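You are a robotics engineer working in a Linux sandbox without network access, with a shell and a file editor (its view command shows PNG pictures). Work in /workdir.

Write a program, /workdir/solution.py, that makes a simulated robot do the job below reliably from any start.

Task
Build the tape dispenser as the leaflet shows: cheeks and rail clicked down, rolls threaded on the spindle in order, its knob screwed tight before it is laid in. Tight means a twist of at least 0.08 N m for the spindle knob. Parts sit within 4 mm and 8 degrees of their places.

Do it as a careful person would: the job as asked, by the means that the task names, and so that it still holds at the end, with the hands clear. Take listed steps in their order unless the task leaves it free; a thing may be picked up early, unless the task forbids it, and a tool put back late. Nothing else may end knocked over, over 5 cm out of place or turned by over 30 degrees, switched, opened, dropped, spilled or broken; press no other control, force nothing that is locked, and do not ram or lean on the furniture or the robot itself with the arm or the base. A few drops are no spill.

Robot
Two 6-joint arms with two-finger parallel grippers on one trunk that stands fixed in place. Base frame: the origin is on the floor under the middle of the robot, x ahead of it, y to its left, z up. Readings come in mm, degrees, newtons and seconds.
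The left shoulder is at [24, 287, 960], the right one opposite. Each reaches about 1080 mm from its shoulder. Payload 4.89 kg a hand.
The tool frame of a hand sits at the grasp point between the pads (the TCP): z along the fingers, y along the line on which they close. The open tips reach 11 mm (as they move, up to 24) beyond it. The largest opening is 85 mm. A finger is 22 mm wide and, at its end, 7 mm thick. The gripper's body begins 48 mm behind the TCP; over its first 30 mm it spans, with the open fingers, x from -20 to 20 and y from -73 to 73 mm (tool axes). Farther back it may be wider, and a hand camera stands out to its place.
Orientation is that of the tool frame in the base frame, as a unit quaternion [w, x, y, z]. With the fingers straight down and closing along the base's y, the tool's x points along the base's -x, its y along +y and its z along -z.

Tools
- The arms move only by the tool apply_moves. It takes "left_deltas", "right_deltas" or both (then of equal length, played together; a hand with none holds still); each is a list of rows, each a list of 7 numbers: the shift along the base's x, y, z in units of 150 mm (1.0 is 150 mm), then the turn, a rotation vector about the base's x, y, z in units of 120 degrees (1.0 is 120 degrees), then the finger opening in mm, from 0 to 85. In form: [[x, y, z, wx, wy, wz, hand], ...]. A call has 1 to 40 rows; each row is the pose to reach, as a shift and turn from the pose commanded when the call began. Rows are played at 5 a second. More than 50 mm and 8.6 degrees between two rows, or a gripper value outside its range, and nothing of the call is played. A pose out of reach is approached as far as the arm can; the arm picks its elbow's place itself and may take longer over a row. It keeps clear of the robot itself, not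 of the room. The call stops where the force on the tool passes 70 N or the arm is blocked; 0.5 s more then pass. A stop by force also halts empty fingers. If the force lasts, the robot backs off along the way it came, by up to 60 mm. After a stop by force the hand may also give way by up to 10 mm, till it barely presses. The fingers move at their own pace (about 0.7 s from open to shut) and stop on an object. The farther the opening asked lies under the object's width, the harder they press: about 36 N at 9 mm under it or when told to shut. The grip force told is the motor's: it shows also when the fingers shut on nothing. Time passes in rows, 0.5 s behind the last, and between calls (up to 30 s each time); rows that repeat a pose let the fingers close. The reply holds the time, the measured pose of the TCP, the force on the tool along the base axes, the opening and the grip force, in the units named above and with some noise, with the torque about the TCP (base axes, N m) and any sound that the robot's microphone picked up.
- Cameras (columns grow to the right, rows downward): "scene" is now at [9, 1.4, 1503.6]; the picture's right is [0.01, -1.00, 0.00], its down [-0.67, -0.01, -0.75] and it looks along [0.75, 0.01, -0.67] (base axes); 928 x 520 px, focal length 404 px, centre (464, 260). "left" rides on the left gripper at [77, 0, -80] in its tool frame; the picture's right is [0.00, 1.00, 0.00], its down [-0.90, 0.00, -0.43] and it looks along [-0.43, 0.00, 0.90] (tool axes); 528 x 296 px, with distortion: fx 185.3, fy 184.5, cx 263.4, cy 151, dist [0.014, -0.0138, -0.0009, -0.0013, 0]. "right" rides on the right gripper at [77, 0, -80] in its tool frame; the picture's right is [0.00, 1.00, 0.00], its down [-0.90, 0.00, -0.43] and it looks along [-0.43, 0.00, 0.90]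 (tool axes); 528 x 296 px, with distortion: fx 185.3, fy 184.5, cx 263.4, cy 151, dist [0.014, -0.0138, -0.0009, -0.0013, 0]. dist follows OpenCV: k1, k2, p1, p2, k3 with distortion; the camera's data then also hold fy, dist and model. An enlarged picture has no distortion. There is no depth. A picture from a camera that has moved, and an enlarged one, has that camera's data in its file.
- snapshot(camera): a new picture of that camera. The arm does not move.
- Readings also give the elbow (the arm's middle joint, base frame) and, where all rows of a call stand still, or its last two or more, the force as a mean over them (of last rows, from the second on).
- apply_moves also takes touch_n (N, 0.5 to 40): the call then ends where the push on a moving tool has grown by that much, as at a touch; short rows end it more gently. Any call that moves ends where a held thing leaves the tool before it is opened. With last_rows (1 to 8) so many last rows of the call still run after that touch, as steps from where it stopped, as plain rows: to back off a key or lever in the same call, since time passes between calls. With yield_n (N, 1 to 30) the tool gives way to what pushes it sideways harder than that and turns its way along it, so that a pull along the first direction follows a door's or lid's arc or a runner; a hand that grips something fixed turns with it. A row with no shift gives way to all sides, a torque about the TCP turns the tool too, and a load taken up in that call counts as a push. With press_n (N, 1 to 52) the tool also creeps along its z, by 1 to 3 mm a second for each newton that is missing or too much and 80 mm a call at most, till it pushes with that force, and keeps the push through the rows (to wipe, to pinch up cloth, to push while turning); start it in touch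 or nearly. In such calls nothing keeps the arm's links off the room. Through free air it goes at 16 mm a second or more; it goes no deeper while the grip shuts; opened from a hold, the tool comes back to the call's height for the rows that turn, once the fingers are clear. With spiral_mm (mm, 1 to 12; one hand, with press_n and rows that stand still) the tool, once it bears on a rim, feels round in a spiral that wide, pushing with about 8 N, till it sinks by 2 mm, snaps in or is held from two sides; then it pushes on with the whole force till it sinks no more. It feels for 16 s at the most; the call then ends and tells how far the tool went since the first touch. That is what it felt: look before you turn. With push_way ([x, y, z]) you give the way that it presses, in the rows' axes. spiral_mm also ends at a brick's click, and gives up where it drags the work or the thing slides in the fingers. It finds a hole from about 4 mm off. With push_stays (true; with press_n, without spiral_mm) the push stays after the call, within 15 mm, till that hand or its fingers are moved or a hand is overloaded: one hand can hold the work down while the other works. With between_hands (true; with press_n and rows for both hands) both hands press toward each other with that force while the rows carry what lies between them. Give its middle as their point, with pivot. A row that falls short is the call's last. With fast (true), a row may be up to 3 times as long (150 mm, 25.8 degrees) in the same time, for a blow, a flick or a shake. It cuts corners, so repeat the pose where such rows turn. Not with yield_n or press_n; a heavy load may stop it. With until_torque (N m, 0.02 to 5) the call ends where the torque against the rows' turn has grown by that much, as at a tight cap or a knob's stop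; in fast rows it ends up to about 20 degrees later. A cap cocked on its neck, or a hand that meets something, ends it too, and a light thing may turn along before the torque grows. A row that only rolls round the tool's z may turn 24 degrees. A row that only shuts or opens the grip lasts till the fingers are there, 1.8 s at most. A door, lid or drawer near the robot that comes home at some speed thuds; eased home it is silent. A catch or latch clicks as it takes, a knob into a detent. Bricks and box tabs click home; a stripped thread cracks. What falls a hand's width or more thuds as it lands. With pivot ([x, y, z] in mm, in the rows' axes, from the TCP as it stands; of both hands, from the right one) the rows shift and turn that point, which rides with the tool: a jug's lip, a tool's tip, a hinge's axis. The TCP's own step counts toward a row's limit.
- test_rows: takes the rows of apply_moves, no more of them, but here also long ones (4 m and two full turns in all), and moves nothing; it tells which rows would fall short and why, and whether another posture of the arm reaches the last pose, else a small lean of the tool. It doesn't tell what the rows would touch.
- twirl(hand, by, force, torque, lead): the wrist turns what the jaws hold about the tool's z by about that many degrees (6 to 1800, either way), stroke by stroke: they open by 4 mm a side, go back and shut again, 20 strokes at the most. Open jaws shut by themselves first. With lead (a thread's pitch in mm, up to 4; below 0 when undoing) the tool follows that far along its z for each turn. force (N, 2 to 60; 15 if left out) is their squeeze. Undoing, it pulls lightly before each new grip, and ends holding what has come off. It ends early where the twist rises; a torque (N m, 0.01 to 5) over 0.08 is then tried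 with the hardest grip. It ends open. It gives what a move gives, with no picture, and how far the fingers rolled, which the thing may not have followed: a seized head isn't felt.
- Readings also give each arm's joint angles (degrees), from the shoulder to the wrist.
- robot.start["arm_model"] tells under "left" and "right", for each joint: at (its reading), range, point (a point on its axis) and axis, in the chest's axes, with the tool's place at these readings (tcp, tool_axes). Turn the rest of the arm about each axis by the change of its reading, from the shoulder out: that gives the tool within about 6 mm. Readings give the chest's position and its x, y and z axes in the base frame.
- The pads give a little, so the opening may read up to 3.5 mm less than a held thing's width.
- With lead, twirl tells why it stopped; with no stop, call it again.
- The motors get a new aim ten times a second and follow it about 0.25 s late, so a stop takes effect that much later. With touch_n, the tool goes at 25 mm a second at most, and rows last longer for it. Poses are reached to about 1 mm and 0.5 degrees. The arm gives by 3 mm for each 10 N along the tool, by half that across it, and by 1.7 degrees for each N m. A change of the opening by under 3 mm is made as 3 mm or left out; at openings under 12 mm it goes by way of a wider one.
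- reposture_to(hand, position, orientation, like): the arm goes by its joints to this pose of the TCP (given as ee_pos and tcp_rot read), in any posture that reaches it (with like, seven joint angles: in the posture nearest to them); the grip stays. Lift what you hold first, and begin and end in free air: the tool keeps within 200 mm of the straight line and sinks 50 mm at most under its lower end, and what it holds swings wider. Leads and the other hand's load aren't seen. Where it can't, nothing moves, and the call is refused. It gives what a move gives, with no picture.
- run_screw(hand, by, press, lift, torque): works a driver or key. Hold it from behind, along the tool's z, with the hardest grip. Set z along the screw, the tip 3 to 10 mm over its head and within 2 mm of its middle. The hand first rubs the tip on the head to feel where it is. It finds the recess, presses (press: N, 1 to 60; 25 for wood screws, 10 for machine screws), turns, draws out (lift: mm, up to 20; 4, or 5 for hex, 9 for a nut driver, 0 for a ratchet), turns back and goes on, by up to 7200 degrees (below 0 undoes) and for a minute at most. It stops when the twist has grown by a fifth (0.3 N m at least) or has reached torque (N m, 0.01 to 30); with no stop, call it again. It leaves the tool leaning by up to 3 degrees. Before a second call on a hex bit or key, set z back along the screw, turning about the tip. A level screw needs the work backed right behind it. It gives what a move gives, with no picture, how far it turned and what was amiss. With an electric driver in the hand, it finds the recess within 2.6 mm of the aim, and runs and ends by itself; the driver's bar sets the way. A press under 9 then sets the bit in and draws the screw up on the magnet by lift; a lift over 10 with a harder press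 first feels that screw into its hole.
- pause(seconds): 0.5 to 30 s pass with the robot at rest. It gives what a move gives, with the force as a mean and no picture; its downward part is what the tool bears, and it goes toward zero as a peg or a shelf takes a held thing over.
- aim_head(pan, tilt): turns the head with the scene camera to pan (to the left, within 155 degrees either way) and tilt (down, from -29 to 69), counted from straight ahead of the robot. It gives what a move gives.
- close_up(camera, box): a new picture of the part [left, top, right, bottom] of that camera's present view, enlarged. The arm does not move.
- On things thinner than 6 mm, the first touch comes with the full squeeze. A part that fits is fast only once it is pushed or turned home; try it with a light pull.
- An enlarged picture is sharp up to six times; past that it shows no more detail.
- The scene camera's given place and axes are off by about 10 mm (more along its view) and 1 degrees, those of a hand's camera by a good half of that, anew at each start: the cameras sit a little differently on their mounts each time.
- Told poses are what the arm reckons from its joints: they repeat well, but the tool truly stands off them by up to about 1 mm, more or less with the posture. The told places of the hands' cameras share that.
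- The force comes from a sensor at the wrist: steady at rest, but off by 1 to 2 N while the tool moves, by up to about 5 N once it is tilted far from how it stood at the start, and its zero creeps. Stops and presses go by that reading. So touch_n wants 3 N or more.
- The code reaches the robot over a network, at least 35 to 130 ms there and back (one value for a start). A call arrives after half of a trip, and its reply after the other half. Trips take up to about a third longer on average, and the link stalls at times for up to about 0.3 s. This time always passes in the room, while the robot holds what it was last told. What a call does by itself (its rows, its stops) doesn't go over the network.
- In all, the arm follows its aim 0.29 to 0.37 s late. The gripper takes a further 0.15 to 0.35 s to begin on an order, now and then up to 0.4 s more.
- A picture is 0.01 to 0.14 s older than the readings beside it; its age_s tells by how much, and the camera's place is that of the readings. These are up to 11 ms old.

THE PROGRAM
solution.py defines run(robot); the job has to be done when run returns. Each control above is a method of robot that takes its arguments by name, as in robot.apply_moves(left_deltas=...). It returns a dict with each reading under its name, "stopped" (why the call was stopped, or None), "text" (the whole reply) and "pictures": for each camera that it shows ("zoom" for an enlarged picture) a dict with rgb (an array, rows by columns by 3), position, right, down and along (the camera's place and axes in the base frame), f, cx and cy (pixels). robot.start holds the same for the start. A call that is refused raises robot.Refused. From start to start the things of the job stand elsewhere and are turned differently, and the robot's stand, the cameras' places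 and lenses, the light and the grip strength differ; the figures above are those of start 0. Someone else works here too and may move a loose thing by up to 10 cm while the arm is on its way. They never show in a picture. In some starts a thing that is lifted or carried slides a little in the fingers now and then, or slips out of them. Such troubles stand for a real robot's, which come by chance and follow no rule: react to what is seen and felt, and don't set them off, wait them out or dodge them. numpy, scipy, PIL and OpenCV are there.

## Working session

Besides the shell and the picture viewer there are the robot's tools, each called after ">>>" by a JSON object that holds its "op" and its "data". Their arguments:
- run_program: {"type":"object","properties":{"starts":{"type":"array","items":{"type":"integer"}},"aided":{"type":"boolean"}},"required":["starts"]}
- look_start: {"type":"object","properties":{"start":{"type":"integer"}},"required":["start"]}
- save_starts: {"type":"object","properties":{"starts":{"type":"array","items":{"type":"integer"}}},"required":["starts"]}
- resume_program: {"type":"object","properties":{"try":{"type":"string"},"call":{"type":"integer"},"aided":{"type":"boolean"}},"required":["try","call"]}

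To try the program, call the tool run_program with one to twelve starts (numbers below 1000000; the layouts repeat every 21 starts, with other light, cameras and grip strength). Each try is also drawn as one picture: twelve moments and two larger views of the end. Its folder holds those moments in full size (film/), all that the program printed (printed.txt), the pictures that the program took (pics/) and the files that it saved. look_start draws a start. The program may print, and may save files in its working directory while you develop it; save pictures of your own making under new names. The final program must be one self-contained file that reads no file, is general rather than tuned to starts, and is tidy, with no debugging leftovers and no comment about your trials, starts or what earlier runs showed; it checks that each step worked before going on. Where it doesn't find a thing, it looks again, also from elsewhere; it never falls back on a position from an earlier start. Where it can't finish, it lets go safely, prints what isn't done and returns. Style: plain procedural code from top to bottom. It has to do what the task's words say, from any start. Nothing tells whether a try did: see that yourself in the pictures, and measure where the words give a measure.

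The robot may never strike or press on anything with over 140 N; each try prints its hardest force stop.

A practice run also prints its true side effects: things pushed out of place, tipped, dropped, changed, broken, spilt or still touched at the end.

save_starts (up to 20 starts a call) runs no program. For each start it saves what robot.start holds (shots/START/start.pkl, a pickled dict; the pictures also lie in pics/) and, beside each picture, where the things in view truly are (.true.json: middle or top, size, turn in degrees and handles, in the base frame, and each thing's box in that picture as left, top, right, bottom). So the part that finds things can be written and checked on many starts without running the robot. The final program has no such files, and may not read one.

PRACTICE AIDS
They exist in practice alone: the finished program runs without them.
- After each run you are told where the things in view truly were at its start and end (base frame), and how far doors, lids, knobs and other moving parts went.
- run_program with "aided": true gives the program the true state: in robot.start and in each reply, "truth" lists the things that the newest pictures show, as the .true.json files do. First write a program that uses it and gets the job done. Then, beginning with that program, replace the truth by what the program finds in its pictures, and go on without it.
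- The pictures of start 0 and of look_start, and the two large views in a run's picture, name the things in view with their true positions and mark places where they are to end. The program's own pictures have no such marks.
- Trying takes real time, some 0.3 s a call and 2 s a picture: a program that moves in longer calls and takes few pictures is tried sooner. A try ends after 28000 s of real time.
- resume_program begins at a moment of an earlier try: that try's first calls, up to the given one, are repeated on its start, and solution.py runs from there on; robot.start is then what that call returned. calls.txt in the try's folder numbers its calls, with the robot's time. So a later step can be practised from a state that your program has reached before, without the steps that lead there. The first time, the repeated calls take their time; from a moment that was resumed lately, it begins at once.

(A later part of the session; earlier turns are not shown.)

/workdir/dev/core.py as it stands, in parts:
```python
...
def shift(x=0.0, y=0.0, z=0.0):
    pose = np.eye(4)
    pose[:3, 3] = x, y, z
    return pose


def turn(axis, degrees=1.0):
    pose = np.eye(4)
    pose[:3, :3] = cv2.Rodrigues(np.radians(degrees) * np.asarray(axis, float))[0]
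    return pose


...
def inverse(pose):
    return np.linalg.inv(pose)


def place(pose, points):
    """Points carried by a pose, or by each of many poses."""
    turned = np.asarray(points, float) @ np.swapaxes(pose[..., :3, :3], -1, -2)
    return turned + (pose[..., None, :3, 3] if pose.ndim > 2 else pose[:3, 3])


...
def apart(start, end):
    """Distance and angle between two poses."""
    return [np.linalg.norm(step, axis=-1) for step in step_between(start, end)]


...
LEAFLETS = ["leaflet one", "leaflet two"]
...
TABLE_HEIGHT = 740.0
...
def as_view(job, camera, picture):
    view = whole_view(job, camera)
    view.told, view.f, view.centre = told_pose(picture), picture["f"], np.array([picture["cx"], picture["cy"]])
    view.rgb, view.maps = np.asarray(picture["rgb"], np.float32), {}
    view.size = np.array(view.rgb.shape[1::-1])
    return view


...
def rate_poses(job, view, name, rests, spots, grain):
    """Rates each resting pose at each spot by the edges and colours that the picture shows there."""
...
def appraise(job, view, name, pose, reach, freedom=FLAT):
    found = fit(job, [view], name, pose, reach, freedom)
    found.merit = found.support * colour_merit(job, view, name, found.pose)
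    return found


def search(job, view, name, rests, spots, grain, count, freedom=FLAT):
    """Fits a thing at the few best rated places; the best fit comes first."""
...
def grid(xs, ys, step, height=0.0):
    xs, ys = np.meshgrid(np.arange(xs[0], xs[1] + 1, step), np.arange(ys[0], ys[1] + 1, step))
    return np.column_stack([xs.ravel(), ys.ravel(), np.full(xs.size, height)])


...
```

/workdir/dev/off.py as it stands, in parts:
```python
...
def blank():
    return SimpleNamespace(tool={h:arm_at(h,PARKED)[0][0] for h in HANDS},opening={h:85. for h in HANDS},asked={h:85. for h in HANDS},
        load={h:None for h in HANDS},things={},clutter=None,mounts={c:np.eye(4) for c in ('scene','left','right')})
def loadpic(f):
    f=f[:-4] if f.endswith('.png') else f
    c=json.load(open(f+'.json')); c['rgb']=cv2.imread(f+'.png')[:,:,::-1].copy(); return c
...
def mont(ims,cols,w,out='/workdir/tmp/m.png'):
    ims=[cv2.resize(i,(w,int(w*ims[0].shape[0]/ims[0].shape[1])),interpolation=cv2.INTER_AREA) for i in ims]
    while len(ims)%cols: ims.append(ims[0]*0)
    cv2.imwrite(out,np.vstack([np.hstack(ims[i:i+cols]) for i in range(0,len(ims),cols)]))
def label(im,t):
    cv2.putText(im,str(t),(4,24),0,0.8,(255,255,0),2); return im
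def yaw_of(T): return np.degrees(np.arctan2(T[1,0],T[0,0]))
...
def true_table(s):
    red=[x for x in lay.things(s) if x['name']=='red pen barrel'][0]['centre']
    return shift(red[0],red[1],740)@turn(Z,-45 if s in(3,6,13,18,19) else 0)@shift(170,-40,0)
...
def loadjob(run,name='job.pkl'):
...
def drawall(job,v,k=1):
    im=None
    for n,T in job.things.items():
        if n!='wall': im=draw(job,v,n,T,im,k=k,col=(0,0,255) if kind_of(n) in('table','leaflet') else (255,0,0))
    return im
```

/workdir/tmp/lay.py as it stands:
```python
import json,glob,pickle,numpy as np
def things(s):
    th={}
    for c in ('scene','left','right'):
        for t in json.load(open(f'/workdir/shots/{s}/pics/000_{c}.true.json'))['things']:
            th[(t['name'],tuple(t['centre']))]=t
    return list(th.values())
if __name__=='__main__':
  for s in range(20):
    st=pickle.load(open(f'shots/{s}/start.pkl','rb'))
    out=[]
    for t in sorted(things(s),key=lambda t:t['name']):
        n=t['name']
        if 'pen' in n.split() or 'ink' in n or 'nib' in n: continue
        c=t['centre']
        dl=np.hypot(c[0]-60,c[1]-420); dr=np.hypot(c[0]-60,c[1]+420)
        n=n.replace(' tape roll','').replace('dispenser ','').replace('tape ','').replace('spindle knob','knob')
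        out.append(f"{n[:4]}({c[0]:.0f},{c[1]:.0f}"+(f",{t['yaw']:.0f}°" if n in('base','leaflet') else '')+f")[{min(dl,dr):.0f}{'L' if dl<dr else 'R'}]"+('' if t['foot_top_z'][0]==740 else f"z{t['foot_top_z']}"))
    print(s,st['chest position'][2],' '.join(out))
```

```bash
cd /workdir; cat build.py exp/dump.py dev/resurvey.py dev/replay.py dev/off.py; cat tmp/t.sh tmp/s.sh tmp/sub.py; ls exp dev runs | head -150
```

```text
import sys,glob,ast
txt='\n\n\n'.join(open(f).read().strip('\n') for f in sorted(glob.glob('/workdir/src/*.py')))+'\n'
open('/workdir/dev/core.py','w').write(txt+'\n\ndef trace(*a): print(*a)\ndef keep(*a): pass\ndef say(*a): pass\ndef checkpoint(*a): pass\n')
if len(sys.argv)==1:
    lines=txt.split('\n'); drop=set()
    for n in ast.walk(ast.parse(txt)):
        if isinstance(n,ast.Expr) and isinstance(n.value,ast.Call) and getattr(n.value.func,'id','') in ('trace','keep','say','checkpoint'):
            drop|=set(range(n.lineno-1,n.end_lineno))
    txt='\n'.join(l for i,l in enumerate(lines) if i not in drop); ast.parse(txt)
for f in sys.argv[1:]:
    txt+='\n\n'+open(f).read()
open('/workdir/solution.py','w').write(txt)
print(len(txt.splitlines()),'lines')
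import pickle, time, copy, sys

CALLS = [0]
OUT = []


class Counting:
    def __init__(self, robot): self._r = robot
    def __getattr__(self, k):
        v = getattr(self._r, k)
        if k in ('start', 'Refused'): return v
        def call(*a, **kw):
            CALLS[0] += 1
            return v(*a, **kw)
        return call


def trace(*a):
    with open('trace.txt', 'a') as f: print(CALLS[0], *a, file=f)


def dump(job, name='job.pkl'):
    j = SimpleNamespace(**{k: v for k, v in vars(job).items() if k not in ('robot', 'reply', 'overview', 'searched')})
    j.lenses = {c: {k: v for k, v in l.items() if k != 'rgb'} for c, l in job.lenses.items()}
    j.shapes = dict(SHAPES); j.tints = dict(TINTS); j.calls = CALLS[0]
    pickle.dump(j, open(name, 'wb'))


def checkpoint(job, title):
    if isinstance(title, Exception):
        import traceback
        frames = traceback.extract_tb(title.__traceback__)
        trace('Setback', title, '<', ' '.join(f.name for f in frames[1:]))
        if not isinstance(title, Setback): trace('BUG', traceback.format_exc()); print('BUG', repr(title))
        tb = title.__traceback__
        while tb.tb_next: tb = tb.tb_next
        job.extra = {k: v for k, v in tb.tb_frame.f_locals.items() if isinstance(v, (str, np.ndarray)) and np.size(v) < 100}
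        dump(job, f's{CALLS[0]}.pkl'); del job.extra
        return
    trace('=====', title, 'robot time', job.reply['time_s'], 'cpu', round(time.process_time()))
    dump(job, 'end.pkl' if title == 'end' else f'c{CALLS[0]}.pkl')


def undump(robot, run, name='job.pkl'):
    j = pickle.load(open(f'/workdir/runs/{run}/{name}', 'rb'))
    for k in ('debug', 'views', 'before', 'extra', 'log', 'overview'): vars(j).pop(k, None)
    SHAPES.update(vars(j).pop('shapes', {})); TINTS.update(vars(j).pop('tints', {})); vars(j).setdefault('loose', list(PARTS))
    CALLS[0] = vars(j).pop('calls', 0)
    for k, v in dict(seats={}, last_seen={}, searched=[], headroom=0.0, setbacks=0, cramped=False, clicks=0, girth=0.0, knob_turns=0.0, chance=np.random.default_rng(0)).items(): vars(j).setdefault(k, v)
    j.robot = robot
    note(j, robot.start if 'left_ee_pos' in robot.start else robot.pause(seconds=0.5))
    return j


def keep(job, name, view, before, after, more=()):
    for v in more:
        CALLS[0] -= 1; keep(job, name, v, before, after); CALLS[0] += 1
    im = cv2.resize(view.rgb.astype(np.uint8)[:, :, ::-1].copy(), None, fx=1, fy=1)
    kind, eye = kind_of(name), eye_of(job, view)
    for pose, col in ((before, (0, 0, 255)), (after, (0, 255, 0))):
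        P = place(pose, edges_of(kind, pose, eye, max(2.5, np.ptp(bounds_of(kind), axis=0).max() / 60))[0])
        for u in project(view, eye, P[in_sight(job, view, name, pose, P)])[0]:
            cv2.circle(im, (int(round(u[0] * 8)), int(round(u[1] * 8))), 6, col, -1, cv2.LINE_AA, 3)
    cv2.putText(im, f'{CALLS[0]} {name}', (4, 24), 0, 0.8, (255, 255, 0), 2)
    cv2.imwrite(f'fit_{CALLS[0]:04d}.jpg', im)
    v = SimpleNamespace(**dict(vars(view), maps={}, rgb=view.rgb.astype(np.uint8)))
    job.extra = dict(view=v, name=name, before=before, after=after, by=sys._getframe(1).f_code.co_name)
    clutter, job.clutter = job.clutter, None
    dump(job, f'v{CALLS[0]:04d}.pkl'); del job.extra; job.clutter = clutter


def say(job, hand, ref, tag=''):
    r = job.reply; d = step_between(ref, job.tool[hand])
    extra = [l for l in r['text'].split('\n') if not l.startswith(('left_', 'right_', 'chest', 'head', 'time_s', 'right joints allow', 'left joints allow'))]
    trace(tag, 'F', r[hand + '_contact_force'], 'T', r[hand + '_ft_torque'], 'gap', r[hand + '_finger_gap'], ' '.join(extra)[:300])


whole_run = run


def run(robot):
    whole_run(Counting(robot))
"""resurvey.py RUN...: the survey again, on the pictures that a run took"""
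import sys; sys.path.insert(0,'/workdir/dev')
from dry import *
class Film(Robot):
    def __init__(s,run):
        s.rows=0; s.width={h:0 for h in HANDS}
        s.files=[f for f in sorted(glob.glob(f'/workdir/runs/{run}/pics/*.png')) if '/000_' not in f]
        pics={c:loadpic(f'/workdir/runs/{run}/pics/000_{c}') for c in PICTURE_SIZE}
        s.job=SimpleNamespace(tool={h:arm_at(h,PARKED)[0][0] for h in HANDS},asked={h:85. for h in HANDS})
        s.start=s.reply(pictures=pics)
    def snapshot(s,camera): return {'pictures':{camera:loadpic(s.files.pop(0))}}
    def close_up(s,camera,box): return {'pictures':{'zoom':loadpic(s.files.pop(0))}}
def resurvey(run):
    r=Film(run); job=begin(r); r.job=job
    f=core.follow
    core.follow=lambda job,hand,path,*a,**k: job.tool.__setitem__(hand,path[-1])
    core.survey(job); core.follow=f
    return job
if __name__=='__main__':
    import cProfile,pstats
    core.trace=lambda *a: None if a[0]=='again' else print(*a,end='; ')
    p=cProfile.Profile(); p.enable(); job=resurvey(sys.argv[1]); p.disable(); print()
    pstats.Stats(p).sort_stats('cumtime').print_stats(int(sys.argv[2]))
"""replay.py RUN CKPT [nsteps]: kinematic replay from a checkpoint"""
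import sys; sys.path.insert(0,'/workdir/dev'); sys.path.insert(0,'/workdir/tmp')
from dry import *
from h5 import why
def load(run,ck):
    job=loadjob(run,ck if ck.endswith('.pkl') else f'c{ck}.pkl'); job.searched=[]; job.robot=Robot(job); job.flip=0
    note(job,job.robot.reply()); return job
def todo(job):
    return [s for s in core.STEPS[2:] if s[1] is core.lay_in or (s[2] if len(s)>2 else 'knob') in job.loose]
def loud():
    fw=core.find_way
    def f(job,hand,goal):
        try: return fw(job,hand,goal)
        except Setback:
            for T in (job.tool[hand],goal): print(np.round(T[:3,3]),np.round(T[:3,2],2),np.round(joints_for(hand,T)),why(job,hand,T,job.opening[hand],(),job.load[hand]))
            import traceback; print([x.name for x in traceback.extract_stack()]); raise
    core.find_way=f
if __name__=='__main__':
    out=stub(); loud(); job=load(sys.argv[1],sys.argv[2]); core.ATTEMPTS=2
    for title,step,*names in todo(job)[:int(sys.argv[3]) if len(sys.argv)>3 else 99]:
        if not core.persist(job,step,*names): print('FAILED',title); break
    print(' | '.join(out))
import sys,json,glob,pickle,time
sys.path.insert(0,'/workdir/dev'); sys.path.insert(0,'/workdir/tmp')
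from core import *
def blank():
    return SimpleNamespace(tool={h:arm_at(h,PARKED)[0][0] for h in HANDS},opening={h:85. for h in HANDS},asked={h:85. for h in HANDS},
        load={h:None for h in HANDS},things={},clutter=None,mounts={c:np.eye(4) for c in ('scene','left','right')})
def loadpic(f):
    f=f[:-4] if f.endswith('.png') else f
    c=json.load(open(f+'.json')); c['rgb']=cv2.imread(f+'.png')[:,:,::-1].copy(); return c
def draw(job,view,name,pose,im=None,col=(0,255,0),spacing=None,k=1):
    if im is None: im=cv2.resize(view.rgb.astype(np.uint8)[:,:,::-1].copy(),None,fx=k,fy=k,interpolation=cv2.INTER_CUBIC)
    kind=kind_of(name); eye=eye_of(job,view)
    l,_=edges_of(kind,pose,eye,spacing or max(1.5,np.ptp(bounds_of(kind),axis=0).max()/100)); P=place(pose,l); P=P[in_sight(job,view,name,pose,P)]
    for u in project(view,eye,P)[0]:
        u=(u+.5)*k-.5
        cv2.circle(im,(int(round(u[0]*8)),int(round(u[1]*8))),6,col,-1,cv2.LINE_AA,3)
    return im
def mont(ims,cols,w,out='/workdir/tmp/m.png'):
    ims=[cv2.resize(i,(w,int(w*ims[0].shape[0]/ims[0].shape[1])),interpolation=cv2.INTER_AREA) for i in ims]
    while len(ims)%cols: ims.append(ims[0]*0)
    cv2.imwrite(out,np.vstack([np.hstack(ims[i:i+cols]) for i in range(0,len(ims),cols)]))
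def label(im,t):
    cv2.putText(im,str(t),(4,24),0,0.8,(255,255,0),2); return im
def yaw_of(T): return np.degrees(np.arctan2(T[1,0],T[0,0]))
import lay
def true_things(s,th=None):
    th=th or pickle.load(open(f'/workdir/survey/{s}/truth.pkl','rb')); out={}; n=0
    for t in th:
        nm=t['name']; c=t['centre']; z=t['foot_top_z'][0]
        if nm=='dispenser base': out['base']=shift(c[0],c[1],z)@turn(Z,t['yaw'])
        elif nm=='tape spindle': out['spindle']=shift(c[0],c[1],z)
        elif nm=='spindle knob': out['knob']=shift(c[0],c[1],z)
        elif nm.endswith('tape roll'): out['roll '+nm.split()[0]]=shift(c[0],c[1],z)
        elif nm=='tape rail': out['rail']=shift(*c)@turn(Z,t['yaw'])@turn(X,90)@shift(0,0,-12)
        elif nm=='dispenser cheek': n+=1; out[f'cheek {n}']=shift(*c)@turn(Z,t['yaw']+90)@turn(X,90)@shift(0,0,-26)
    return out
def true_table(s):
    red=[x for x in lay.things(s) if x['name']=='red pen barrel'][0]['centre']
    return shift(red[0],red[1],740)@turn(Z,-45 if s in(3,6,13,18,19) else 0)@shift(170,-40,0)
def mid(name,T): return place(T,middle_of(kind_of(name)))
def loadjob(run,name='job.pkl'):
    j=pickle.load(open(f'/workdir/runs/{run}/{name}','rb'))
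    def fix(o,seen):
        if id(o) in seen: return
        seen.add(id(o))
        if isinstance(o,SimpleNamespace):
            if hasattr(o,'maps'): o.rgb=o.rgb.astype(np.float32); o.size=np.array(o.rgb.shape[1::-1]); vars(o).setdefault('loads',{})
            for v in vars(o).values(): fix(v,seen)
        elif isinstance(o,(list,tuple)):
            for v in o: fix(v,seen)
        elif isinstance(o,dict):
            for v in o.values(): fix(v,seen)
    vars(j).setdefault('loose',list(PARTS)); vars(j).setdefault('headroom',0.); vars(j).setdefault('girth',0.); vars(j).setdefault('knob_turns',0.); SHAPES.update(getattr(j,'shapes',{})); TINTS.update(getattr(j,'tints',{})); skin.cache_clear(); bounds_of.cache_clear()
    fix(j,set()); return j
def drawall(job,v,k=1):
    im=None
    for n,T in job.things.items():
        if n!='wall': im=draw(job,v,n,T,im,k=k,col=(0,0,255) if kind_of(n) in('table','leaflet') else (255,0,0))
    return im
#!/bin/bash
# t.sh RUN FROM TO
awk -v a=${2:-27} -v b=${3:-99999} '$1>=a && $1<=b' /workdir/runs/$1/trace.txt | sed -e 's/the commanded pose is now the measured one//' -e 's/ T \[[^]]*\]//' | cut -c1-${4:-170}
#!/bin/bash
# s.sh RUN [before] [after]: the trace round setbacks
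grep -v " again \| candidate " /workdir/runs/$1/trace.txt | sed -e 's/the commanded pose.*</</' -e 's/ T \[[^]]*\]//' -e 's/the force on the tool changed by as much as was asked/touch/' | grep -B${2:-6} -A${3:-3} "Setback\|BUG" | cut -c1-190
def sub(p,a,b):
    s=open('/workdir/'+p).read(); assert a in s,(p,a); open('/workdir/'+p,'w').write(s.replace(a,b))
def cut(p,a,b,new):
    s=open('/workdir/'+p).read(); i=s.index(a); j=s.index(b,i) if b else len(s); open('/workdir/'+p,'w').write(s[:i]+new+s[j:])
dev:
base.py
core.py
core_old.py
dry.py
kin.py
off.py
par.sh
replay.py
resurvey.py
t1.py
t_cal.py
t_parts.py
t_shape.py
t_table.py

exp:
aid.py
cont.py
drop.py
dump.py
e.py
e1.py
e2.py
e3.py
e4.py
e5.py
e6.py
e7.py
e8.py
survey_old.py

runs:
002_start0
003_start0
004_start0
005_start0
005_start3
005_start7
008_start19
009_start0
009_start1
009_start2
009_start3
009_start4
009_start5
009_start6
009_start7
009_start8
009_start9
010_start10
010_start11
010_start12
010_start13
010_start14
010_start15
010_start16
010_start17
010_start18
011_start19
012_start19
013_start17
014_start17
015_start17
016_start17
017_start0
017_start1
017_start12
017_start13
017_start19
017_start2
018_start19
019_start19
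020_start19
021_start19
022_start19
023_start19
024_start19
025_start19
026_start2
027_start1
027_start19
028_start0
028_start1
028_start12
028_start13
028_start17
028_start2
029_start19
030_start19
031_start0
031_start1
031_start12
031_start13
031_start17
031_start2
031_start3
031_start4
031_start5
031_start6
031_start7
031_start8
032_start0
032_start1
032_start12
032_start13
032_start17
032_start2
```

```bash
cd /workdir; ls runs/032_start13/pics | head -20; cat dev/t_table.py; ls survey survey/13 shots | head -80
```

```text
000_left.json
000_left.png
000_right.json
000_right.png
000_scene.json
000_scene.png
004_scene.json
004_scene.png
005_scene.json
005_scene.png
006_zoom.json
006_zoom.png
007_zoom.json
007_zoom.png
008_zoom.json
008_zoom.png
011_zoom.json
011_zoom.png
014_zoom.json
014_zoom.png
from off import *
import lay
def find_table(job, view):
    spots=grid((350,1200),(-600,900),15,740)
    like=likeness(job,view,'table'); eye=eye_of(job,view)
    inside=grid((-280,-130),(-575,575),50); 
    outside=np.vstack([grid((-400,-400),(-600,600),50),grid((-280,-130),(-680,-630),25),grid((-280,-130),(630,680),25)])
    yaws=np.arange(-70,71,2)
    R=[]
    for a in yaws:
        i,o=[sample(like,project(view,eye,spots[:,None]+place(turn(Z,a),p))[0]).mean(1) for p in (inside,outside)]
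        R.append(i-o)
    R=np.array(R); k,j=np.unravel_index(R.argmax(),R.shape)
    T=shift(*spots[j])@turn(Z,yaws[k])
    far=np.linalg.norm(spots-spots[j],axis=1)>90
    return T,R.max(),R[:,far].max()
ims=[];out={}
for s in range(20):
    job=blank(); t=time.time()
    v=as_view(job,'scene',loadpic(glob.glob(f'/workdir/survey/{s}/pics/00[1-9]_scene.png')[0]))
    T0,a,b=find_table(job,v)
    T=fit(job,[v],'table',T0,40).pose
    red=[x for x in lay.things(s) if x['name']=='red pen barrel']
    print(s,'%.2f %.2f'%(a,b),T0[:2,3].round(),round(yaw_of(T0),1),T[:2,3].round(),round(yaw_of(T),1),place(inverse(T),red[0]['centre']).round() if red else '',round(time.time()-t,1))
    out[s]=T
    ims.append(label(draw(job,v,'table',T,col=(0,0,255))[20:440,100:828].copy(),s))
pickle.dump(out,open('/workdir/tmp/tables.pkl','wb'))
mont(ims,4,440)
shots:
0
1
10
11
12
13
14
15
16
17
18
19
2
3
4
5
6
7
8
9

survey:
0
1
10
11
12
13
14
15
16
17
18
19
2
3
4
5
6
7
8
9

survey/13:
calls.txt
film.png
fingers.pkl
pics
printed.txt
solution.py
truth.pkl
```

View /workdir/runs/032_start13/pics/000_scene.png

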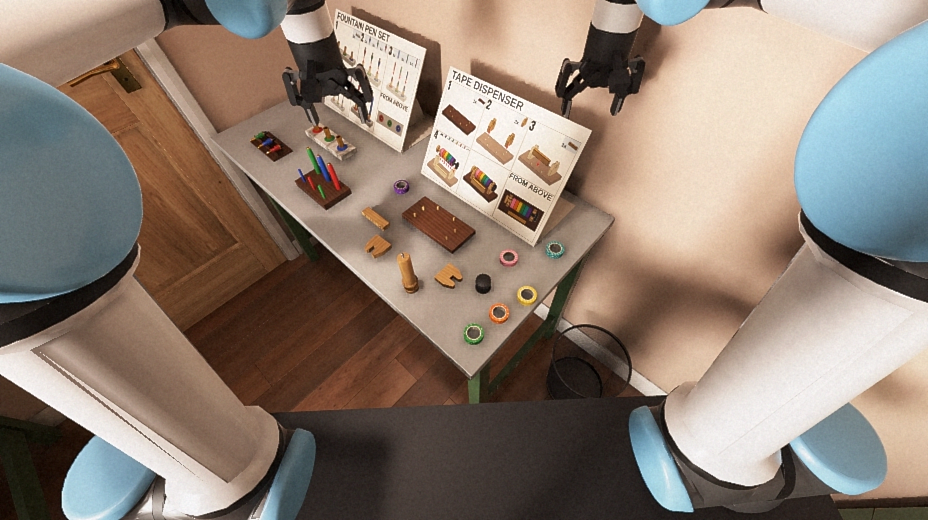

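```bash
cd /workdir; cat > tmp/b1.py <<'E'
import sys; sys.path.insert(0,'/workdir/dev')
from off import *
import re
files=[(s,sorted(glob.glob(f'/workdir/survey/{s}/pics/00[1-9]_scene.png'))[0]) for s in range(20)]
for d in sorted(glob.glob('/workdir/runs/03[12]_start*')+glob.glob('/workdir/runs/028_start*')):
    f=sorted(glob.glob(d+'/pics/00[1-9]_scene.png'))
    if f: files.append((int(d.split('start')[1])%21,f[0]))
for s,f in files:
    job=blank(); job.lenses={'scene':loadpic(f)}; job.things={}
    t=time.time()
    v=as_view(job,'scene',loadpic(f))
    spots = grid((400, 1300), (-700, 900), 25, TABLE_HEIGHT)
    rests=[turn(Z, yaw) for yaw in range(-75, 76, 3)]
    R=rate_poses(job,v,'table',rests,spots,25)
    T=true_table(s)
    out=[]
    for k in range(3):
        i,j=np.unravel_index(R.argmax(),R.shape)
        a=appraise(job,v,'table',shift(*spots[i])@rests[j],37)
        out.append('%.2f %.2f %.2f d%3.0f a%3.0f'%(R.max(),a.support,a.merit,*apart(a.pose,T)))
        alike = apart(np.array(rests), rests[j])[1] < 25
        R[np.ix_(np.linalg.norm(spots - spots[i], axis=1) < 125, alike)] = 0
    print(f.split('/')[3],' | '.join(out),round(time.time()-t,1))
E
OMP_NUM_THREADS=1 python tmp/b1.py
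```

```text
0 0.89 0.30 0.13 d 16 a  0 | 0.75 0.23 0.09 d140 a  0 | 0.74 0.22 0.09 d320 a  0 1.1
1 0.93 0.33 0.14 d  7 a  2 | 0.80 0.24 0.08 d310 a  2 | 0.80 0.26 0.09 d148 a  2 1.1
2 0.83 0.26 0.12 d 15 a  0 | 0.76 0.21 0.08 d248 a  0 | 0.67 0.24 0.10 d117 a  0 1.1
3 0.95 0.30 0.15 d 26 a  1 | 0.67 0.31 0.12 d126 a  1 | 0.65 0.31 0.11 d132 a  1 1.3
4 0.95 0.34 0.18 d 19 a  1 | 0.84 0.28 0.12 d 95 a  1 | 0.80 0.25 0.10 d277 a  1 1.3
5 0.96 0.35 0.13 d  8 a  0 | 0.81 0.27 0.09 d133 a  0 | 0.76 0.24 0.07 d331 a  0 1.2
6 0.78 0.32 0.12 d 26 a  0 | 0.66 0.27 0.09 d406 a 90 | 0.56 0.24 0.06 d115 a  1 1.1
7 0.75 0.34 0.11 d 19 a  0 | 0.69 0.21 0.07 d315 a  0 | 0.65 0.26 0.06 d111 a  0 1.3
8 0.88 0.31 0.10 d 20 a  0 | 0.75 0.21 0.08 d340 a  1 | 0.74 0.25 0.06 d148 a  0 1.4
9 0.90 0.37 0.19 d 31 a  0 | 0.77 0.26 0.11 d299 a  1 | 0.74 0.29 0.13 d141 a  1 1.3
10 0.81 0.32 0.12 d 12 a  1 | 0.73 0.23 0.08 d283 a  0 | 0.68 0.27 0.08 d110 a  1 1.4
11 0.97 0.33 0.18 d 16 a  0 | 0.84 0.26 0.13 d157 a  0 | 0.81 0.24 0.12 d324 a  1 1.2
12 0.90 0.34 0.15 d 24 a  1 | 0.78 0.21 0.06 d303 a  1 | 0.73 0.27 0.10 d 72 a  1 1.1
13 0.56 0.32 0.10 d 27 a  0 | 0.56 0.27 0.07 d448 a 90 | 0.53 0.17 0.04 d423 a  4 1.1
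14 0.90 0.33 0.16 d 34 a  1 | 0.79 0.25 0.11 d352 a  1 | 0.78 0.29 0.13 d107 a  1 1.2
15 0.85 0.35 0.10 d  4 a  0 | 0.78 0.28 0.07 d142 a  0 | 0.78 0.25 0.06 d304 a  0 1.3
16 0.87 0.36 0.16 d 23 a  0 | 0.79 0.26 0.10 d279 a  0 | 0.77 0.29 0.12 d141 a  0 1.4
17 0.80 0.28 0.14 d 34 a  0 | 0.74 0.23 0.12 d285 a  0 | 0.72 0.25 0.12 d122 a  0 1.3
18 0.73 0.31 0.09 d 24 a  1 | 0.61 0.27 0.05 d402 a 91 | 0.51 0.23 0.05 d314 a  0 1.2
19 1.03 0.40 0.23 d 13 a  1 | 0.70 0.34 0.15 d417 a 91 | 0.66 0.31 0.12 d141 a  1 1.4
028_start0 0.89 0.30 0.13 d 16 a  0 | 0.75 0.23 0.09 d140 a  0 | 0.74 0.22 0.09 d321 a  0 1.3
028_start1 0.93 0.33 0.14 d  7 a  2 | 0.80 0.23 0.08 d310 a  2 | 0.80 0.26 0.08 d149 a  2 1.4
028_start12 0.90 0.34 0.15 d 24 a  1 | 0.78 0.21 0.06 d303 a  1 | 0.73 0.27 0.10 d 72 a  1 1.3
028_start13 0.57 0.27 0.07 d448 a 90 | 0.56 0.33 0.10 d 27 a  0 | 0.52 0.17 0.04 d423 a  4 1.2
028_start17 0.80 0.29 0.14 d 34 a  0 | 0.74 0.23 0.12 d288 a  0 | 0.72 0.25 0.11 d 98 a  0 1.2
028_start2 0.83 0.26 0.12 d 15 a  0 | 0.76 0.22 0.08 d268 a  0 | 0.67 0.24 0.10 d117 a  0 1.1
031_start0 0.89 0.30 0.13 d 16 a  0 | 0.75 0.23 0.09 d140 a  0 | 0.74 0.22 0.09 d321 a  0 1.3
031_start1 0.94 0.33 0.14 d  7 a  2 | 0.80 0.24 0.07 d334 a  2 | 0.79 0.26 0.07 d175 a  2 1.3
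031_start12 0.90 0.34 0.15 d 24 a  1 | 0.78 0.21 0.06 d304 a  1 | 0.73 0.27 0.10 d 73 a  1 1.3
031_start13 0.57 0.27 0.07 d448 a 90 | 0.56 0.33 0.10 d 27 a  0 | 0.52 0.17 0.04 d423 a  4 1.3
031_start17 0.80 0.28 0.14 d 34 a  0 | 0.74 0.23 0.11 d284 a  0 | 0.72 0.25 0.11 d 97 a  0 1.2
031_start2 0.83 0.26 0.12 d 15 a  0 | 0.76 0.22 0.08 d268 a  0 | 0.67 0.24 0.09 d117 a  0 1.2
031_start3 0.95 0.29 0.15 d 26 a  1 | 0.67 0.31 0.12 d127 a  1 | 0.65 0.31 0.10 d132 a  1 1.2
031_start4 0.95 0.33 0.18 d 19 a  1 | 0.84 0.28 0.12 d 95 a  1 | 0.80 0.25 0.10 d277 a  1 1.3
031_start5 0.96 0.35 0.13 d  8 a  0 | 0.81 0.27 0.09 d133 a  0 | 0.76 0.23 0.07 d327 a  0 1.2
031_start6 0.78 0.32 0.12 d 26 a  0 | 0.66 0.27 0.09 d406 a 90 | 0.56 0.24 0.06 d115 a  1 1.3
031_start7 0.75 0.33 0.11 d 19 a  0 | 0.69 0.21 0.07 d315 a  0 | 0.63 0.25 0.07 d161 a  0 1.0
031_start8 0.88 0.32 0.10 d 20 a  0 | 0.75 0.21 0.08 d348 a  0 | 0.74 0.25 0.06 d147 a  0 1.1
032_start0 0.89 0.30 0.13 d 16 a  0 | 0.75 0.23 0.09 d140 a  0 | 0.74 0.22 0.09 d321 a  0 1.1
032_start1 0.93 0.33 0.12 d 10 a  2 | 0.80 0.24 0.08 d310 a  2 | 0.80 0.26 0.09 d148 a  2 1.2
032_start12 0.90 0.34 0.15 d 24 a  1 | 0.78 0.21 0.06 d303 a  1 | 0.73 0.27 0.10 d 73 a  1 1.2
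032_start13 0.57 0.27 0.07 d448 a 90 | 0.56 0.33 0.10 d 27 a  0 | 0.52 0.17 0.04 d422 a  4 1.3
032_start17 0.80 0.28 0.13 d 25 a  0 | 0.74 0.23 0.12 d286 a  0 | 0.72 0.25 0.11 d 97 a  0 1.0
032_start2 0.83 0.26 0.12 d 15 a  0 | 0.76 0.21 0.08 d249 a  0 | 0.67 0.24 0.09 d117 a  0 1.1
```

```bash
cd /workdir; cat > tmp/b2.py <<'E'
import sys; sys.path.insert(0,'/workdir/dev')
from off import *
import re
files=[(s,sorted(glob.glob(f'/workdir/survey/{s}/pics/00[1-9]_scene.png'))[0]) for s in range(20)]
for s,f in files:
    job=blank(); job.lenses={'scene':loadpic(f)}; job.things={}
    t=time.time()
    view=as_view(job,'scene',loadpic(f))
    spots = grid((400, 1300), (-700, 900), 25, TABLE_HEIGHT)
    finds = search(job, view, "table", [turn(Z, yaw) for yaw in range(-75, 76, 3)], spots, 25, 4)
    T=true_table(s); out=[]
    for fd in finds:
        table=fd.pose; job.things={'table':table,'wall':table}
        square = shift(*-table[:3, 3]) @ table
        spots = place(table, grid((-150, 200), (-800, 800), 10)); o='%.2f d%3.0f a%2.0f:'%(fd.merit,*apart(table,T))
        for name in LEAFLETS:
            fs = search(job, view, name, [square @ turn(Z, yaw) for yaw in range(-12, 13, 4)], spots, 10, 4)
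            if not fs: o+=' none'; break
            job.things[name]=fs[0].pose
            o+=' %.2f/%.2f'%(fs[0].support,fs[0].merit)
            if fd is finds[0]: o+=str(place(inverse(T),fs[0].pose[:3,3])[:2].round())
            spots = spots[np.linalg.norm(spots - fs[0].pose[:3, 3], axis=1) > 400]
        out.append(o)
    print(s,' | '.join(out),round(time.time()-t,1))
E
OMP_NUM_THREADS=1 python tmp/b2.py
```

```text
0 0.13 d 16 a 0: 0.52/0.15[ 90. 239.] 0.41/0.13[  89. -258.] | 0.09 d319 a 0: 0.52/0.15 0.41/0.13 | 0.09 d140 a 0: 0.41/0.15 0.52/0.14 | 0.07 d432 a 0: 0.41/0.15 0.52/0.15 5.5
1 0.14 d  7 a 2: 0.49/0.11[ 81. 272.] 0.26/0.04[ 176. -341.] | 0.09 d118 a 2: 0.49/0.11 0.28/0.03 | 0.08 d139 a 2: 0.49/0.11 0.38/0.09 | 0.08 d310 a 2: 0.49/0.11 0.38/0.09 5.6
2 0.12 d 15 a 0: 0.56/0.17[  47. -306.] 0.56/0.13[ 49. 234.] | 0.10 d117 a 0: 0.55/0.17 0.56/0.13 | 0.08 d248 a 0: 0.56/0.17 0.56/0.13 | 0.08 d353 a 0: 0.56/0.17 0.56/0.13 5.7
3 0.15 d 26 a 1: 0.45/0.15[128. 299.] 0.31/0.10[ 198. -215.] | 0.12 d127 a 1: 0.45/0.15 0.31/0.10 | 0.11 d412 a89: 0.37/0.12 0.20/0.07 | 0.11 d132 a 1: 0.45/0.15 0.31/0.10 7.1
4 0.18 d 19 a 1: 0.48/0.15[ 80. 260.] 0.37/0.13[ -11. -376.] | 0.12 d 95 a 1: 0.48/0.15 0.38/0.12 | 0.10 d277 a 1: 0.48/0.15 0.38/0.12 | 0.07 d516 a 1: 0.48/0.15 0.38/0.12 5.2
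5 0.13 d  8 a 0: 0.47/0.13[  39. -285.] 0.54/0.12[ 63. 248.] | 0.09 d132 a 0: 0.47/0.13 0.54/0.12 | 0.08 d154 a 0: 0.47/0.13 0.54/0.12 | 0.06 d309 a 0: 0.47/0.13 0.54/0.12 5.3
6 0.12 d 26 a 0: 0.48/0.19[ 44. 244.] 0.40/0.14[  49. -302.] | 0.10 d531 a 0: 0.48/0.19 0.40/0.14 | 0.09 d406 a90: 0.40/0.14 0.31/0.05 | 0.06 d115 a 1: 0.48/0.19 0.40/0.14 6.8
7 0.11 d 91 a 0: 0.59/0.18[  51. -287.] 0.53/0.05[ 66. 263.] | 0.10 d 13 a 0: 0.59/0.18 0.53/0.05 | 0.07 d315 a 0: 0.59/0.18 0.53/0.05 | 0.06 d111 a 0: 0.59/0.18 0.53/0.05 5.2
8 0.10 d 20 a 0: 0.48/0.14[  67. -307.] 0.53/0.08[ 70. 243.] | 0.08 d 85 a 0: 0.48/0.14 0.53/0.08 | 0.08 d340 a 1: 0.48/0.14 0.54/0.08 | 0.06 d148 a 0: 0.48/0.14 0.53/0.08 5.4
9 0.19 d 31 a 0: 0.43/0.19[ 126. -286.] 0.48/0.14[125. 264.] | 0.13 d141 a 1: 0.43/0.19 0.50/0.15 | 0.11 d299 a 1: 0.43/0.19 0.50/0.15 | 0.10 d503 a 1: 0.43/0.19 0.50/0.15 5.1
10 0.12 d 12 a 1: 0.43/0.14[  74. -279.] 0.42/0.07[118. 282.] | 0.11 d101 a 1: 0.43/0.14 0.28/0.07 | 0.09 d288 a 0: 0.43/0.14 0.28/0.07 | 0.08 d110 a 1: 0.43/0.14 0.28/0.07 5.3
11 0.17 d 16 a 0: 0.34/0.13[  32. -243.] 0.40/0.11[ 41. 231.] | 0.13 d156 a 0: 0.38/0.15 0.40/0.11 | 0.12 d102 a 0: 0.38/0.15 0.40/0.11 | 0.12 d324 a 1: 0.37/0.16 0.40/0.11 5.4
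12 0.15 d 24 a 1: 0.40/0.12[  52. -266.] 0.50/0.19[ 60. 274.] | 0.10 d 72 a 1: 0.41/0.12 0.50/0.19 | 0.07 d471 a 0: 0.40/0.12 0.50/0.19 | 0.06 d303 a 1: 0.37/0.13 0.50/0.19 5.0
13 0.10 d 27 a 0: 0.58/0.24[ 70. 205.] 0.41/0.11[  53. -313.] | 0.07 d448 a90: 0.40/0.13 0.27/0.07 | 0.04 d423 a 4: 0.34/0.10 0.40/0.12 | 0.03 d272 a15: 0.58/0.24 0.26/0.07 6.3
14 0.16 d 34 a 1: 0.47/0.17[  83. -321.] 0.52/0.13[ 75. 230.] | 0.13 d107 a 1: 0.47/0.17 0.52/0.13 | 0.11 d352 a 1: 0.47/0.17 0.52/0.13 | 0.11 d111 a 1: 0.46/0.17 0.52/0.13 4.8
15 0.10 d  4 a 0: 0.47/0.14[ 83. 260.] 0.23/0.08[  85. -227.] | 0.07 d142 a 0: 0.45/0.12 0.23/0.08 | 0.06 d304 a 0: 0.46/0.13 0.23/0.08 | 0.05 d478 a 0: 0.44/0.11 0.24/0.08 4.9
16 0.16 d 23 a 0: 0.46/0.16[  55. -287.] 0.56/0.16[ 59. 258.] | 0.12 d141 a 0: 0.46/0.16 0.56/0.16 | 0.10 d279 a 0: 0.46/0.16 0.56/0.16 | 0.07 d528 a 1: 0.46/0.16 0.56/0.16 5.0
17 0.13 d440 a 0: 0.50/0.17[ 62. 282.] 0.54/0.16[  42. -229.] | 0.13 d 26 a 0: 0.50/0.17 0.54/0.16 | 0.12 d121 a 0: 0.50/0.17 0.54/0.16 | 0.12 d286 a 0: 0.50/0.17 0.54/0.16 5.1
18 0.09 d 24 a 1: 0.42/0.07[ 86. 290.] 0.32/0.10[ 176. -209.] | 0.05 d314 a 0: 0.42/0.07 0.36/0.07 | 0.05 d400 a91: 0.40/0.09 0.27/0.05 | 0.04 d140 a 0: 0.32/0.10 0.42/0.08 7.8
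19 0.23 d 13 a 1: 0.47/0.16[ 66. 259.] 0.23/0.10[ 194. -266.] | 0.15 d417 a91: 0.38/0.17 0.24/0.09 | 0.13 d211 a 1: 0.47/0.16 0.25/0.10 | 0.12 d142 a 1: 0.47/0.16 0.39/0.15 8.6
```

```bash
cd /workdir; cat > tmp/b3.py <<'E'
import sys; sys.path.insert(0,'/workdir/dev')
from off import *
ims=[]
for run,ck in [('032_start1','end.pkl'),('031_start3',None),('031_start4','end.pkl'),('027_start19','end.pkl'),('032_start2','end.pkl'),('031_start6',None),('032_start0','end.pkl'),('032_start12','end.pkl'),('032_start17','end.pkl')]:
    cks=sorted(glob.glob(f'/workdir/runs/{run}/c*.pkl'),key=lambda f:int(f.split('/c')[-1][:-4]))
    if not cks: print(run,'none'); continue
    j=loadjob(run,cks[0].split('/')[-1])
    f=sorted(glob.glob(f'/workdir/runs/{run}/pics/00[1-9]_scene.png'))[-1]
    j.lenses={'scene':loadpic(f)}
    v=as_view(j,'scene',loadpic(f))
    print(run,[ (place(inverse(j.things['table']),j.things[n][:3,3]).round(), round(yaw_of(inverse(j.things['table'])@j.things[n]),1)) for n in LEAFLETS])
    ims.append(label(drawall(j,v)[0:400,150:780].copy(),run))
mont(ims,3,630)
E
OMP_NUM_THREADS=1 python tmp/b3.py
```

```text
032_start1 [(array([ 79., 253.,   0.]), np.float64(0.1)), (array([  79., -297.,    0.]), np.float64(0.2))]
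031_start3 none
031_start4 [(array([100., 259.,   0.]), np.float64(-1.3)), (array([  18., -335.,    0.]), np.float64(0.3))]
027_start19 [(array([ 75., 250.,   0.]), np.float64(0.2)), (array([ 193., -267.,    0.]), np.float64(12.7))]
032_start2 [(array([ 79., 250.,   0.]), np.float64(-0.9)), (array([  74., -301.,    0.]), np.float64(0.3))]
031_start6 [(array([ 75., 249.,   0.]), np.float64(0.3)), (array([  78., -300.,    0.]), np.float64(-0.1))]
032_start0 [(array([ 80., 253.,   0.]), np.float64(0.2)), (array([  79., -245.,    0.]), np.float64(0.3))]
032_start12 [(array([  59., -240.,    0.]), np.float64(2.1)), (array([ 82., 254.,   0.]), np.float64(-0.2))]
032_start17 [(array([ 77., 251.,   0.]), np.float64(-0.1)), (array([  59., -258.,    0.]), np.float64(1.0))]
```

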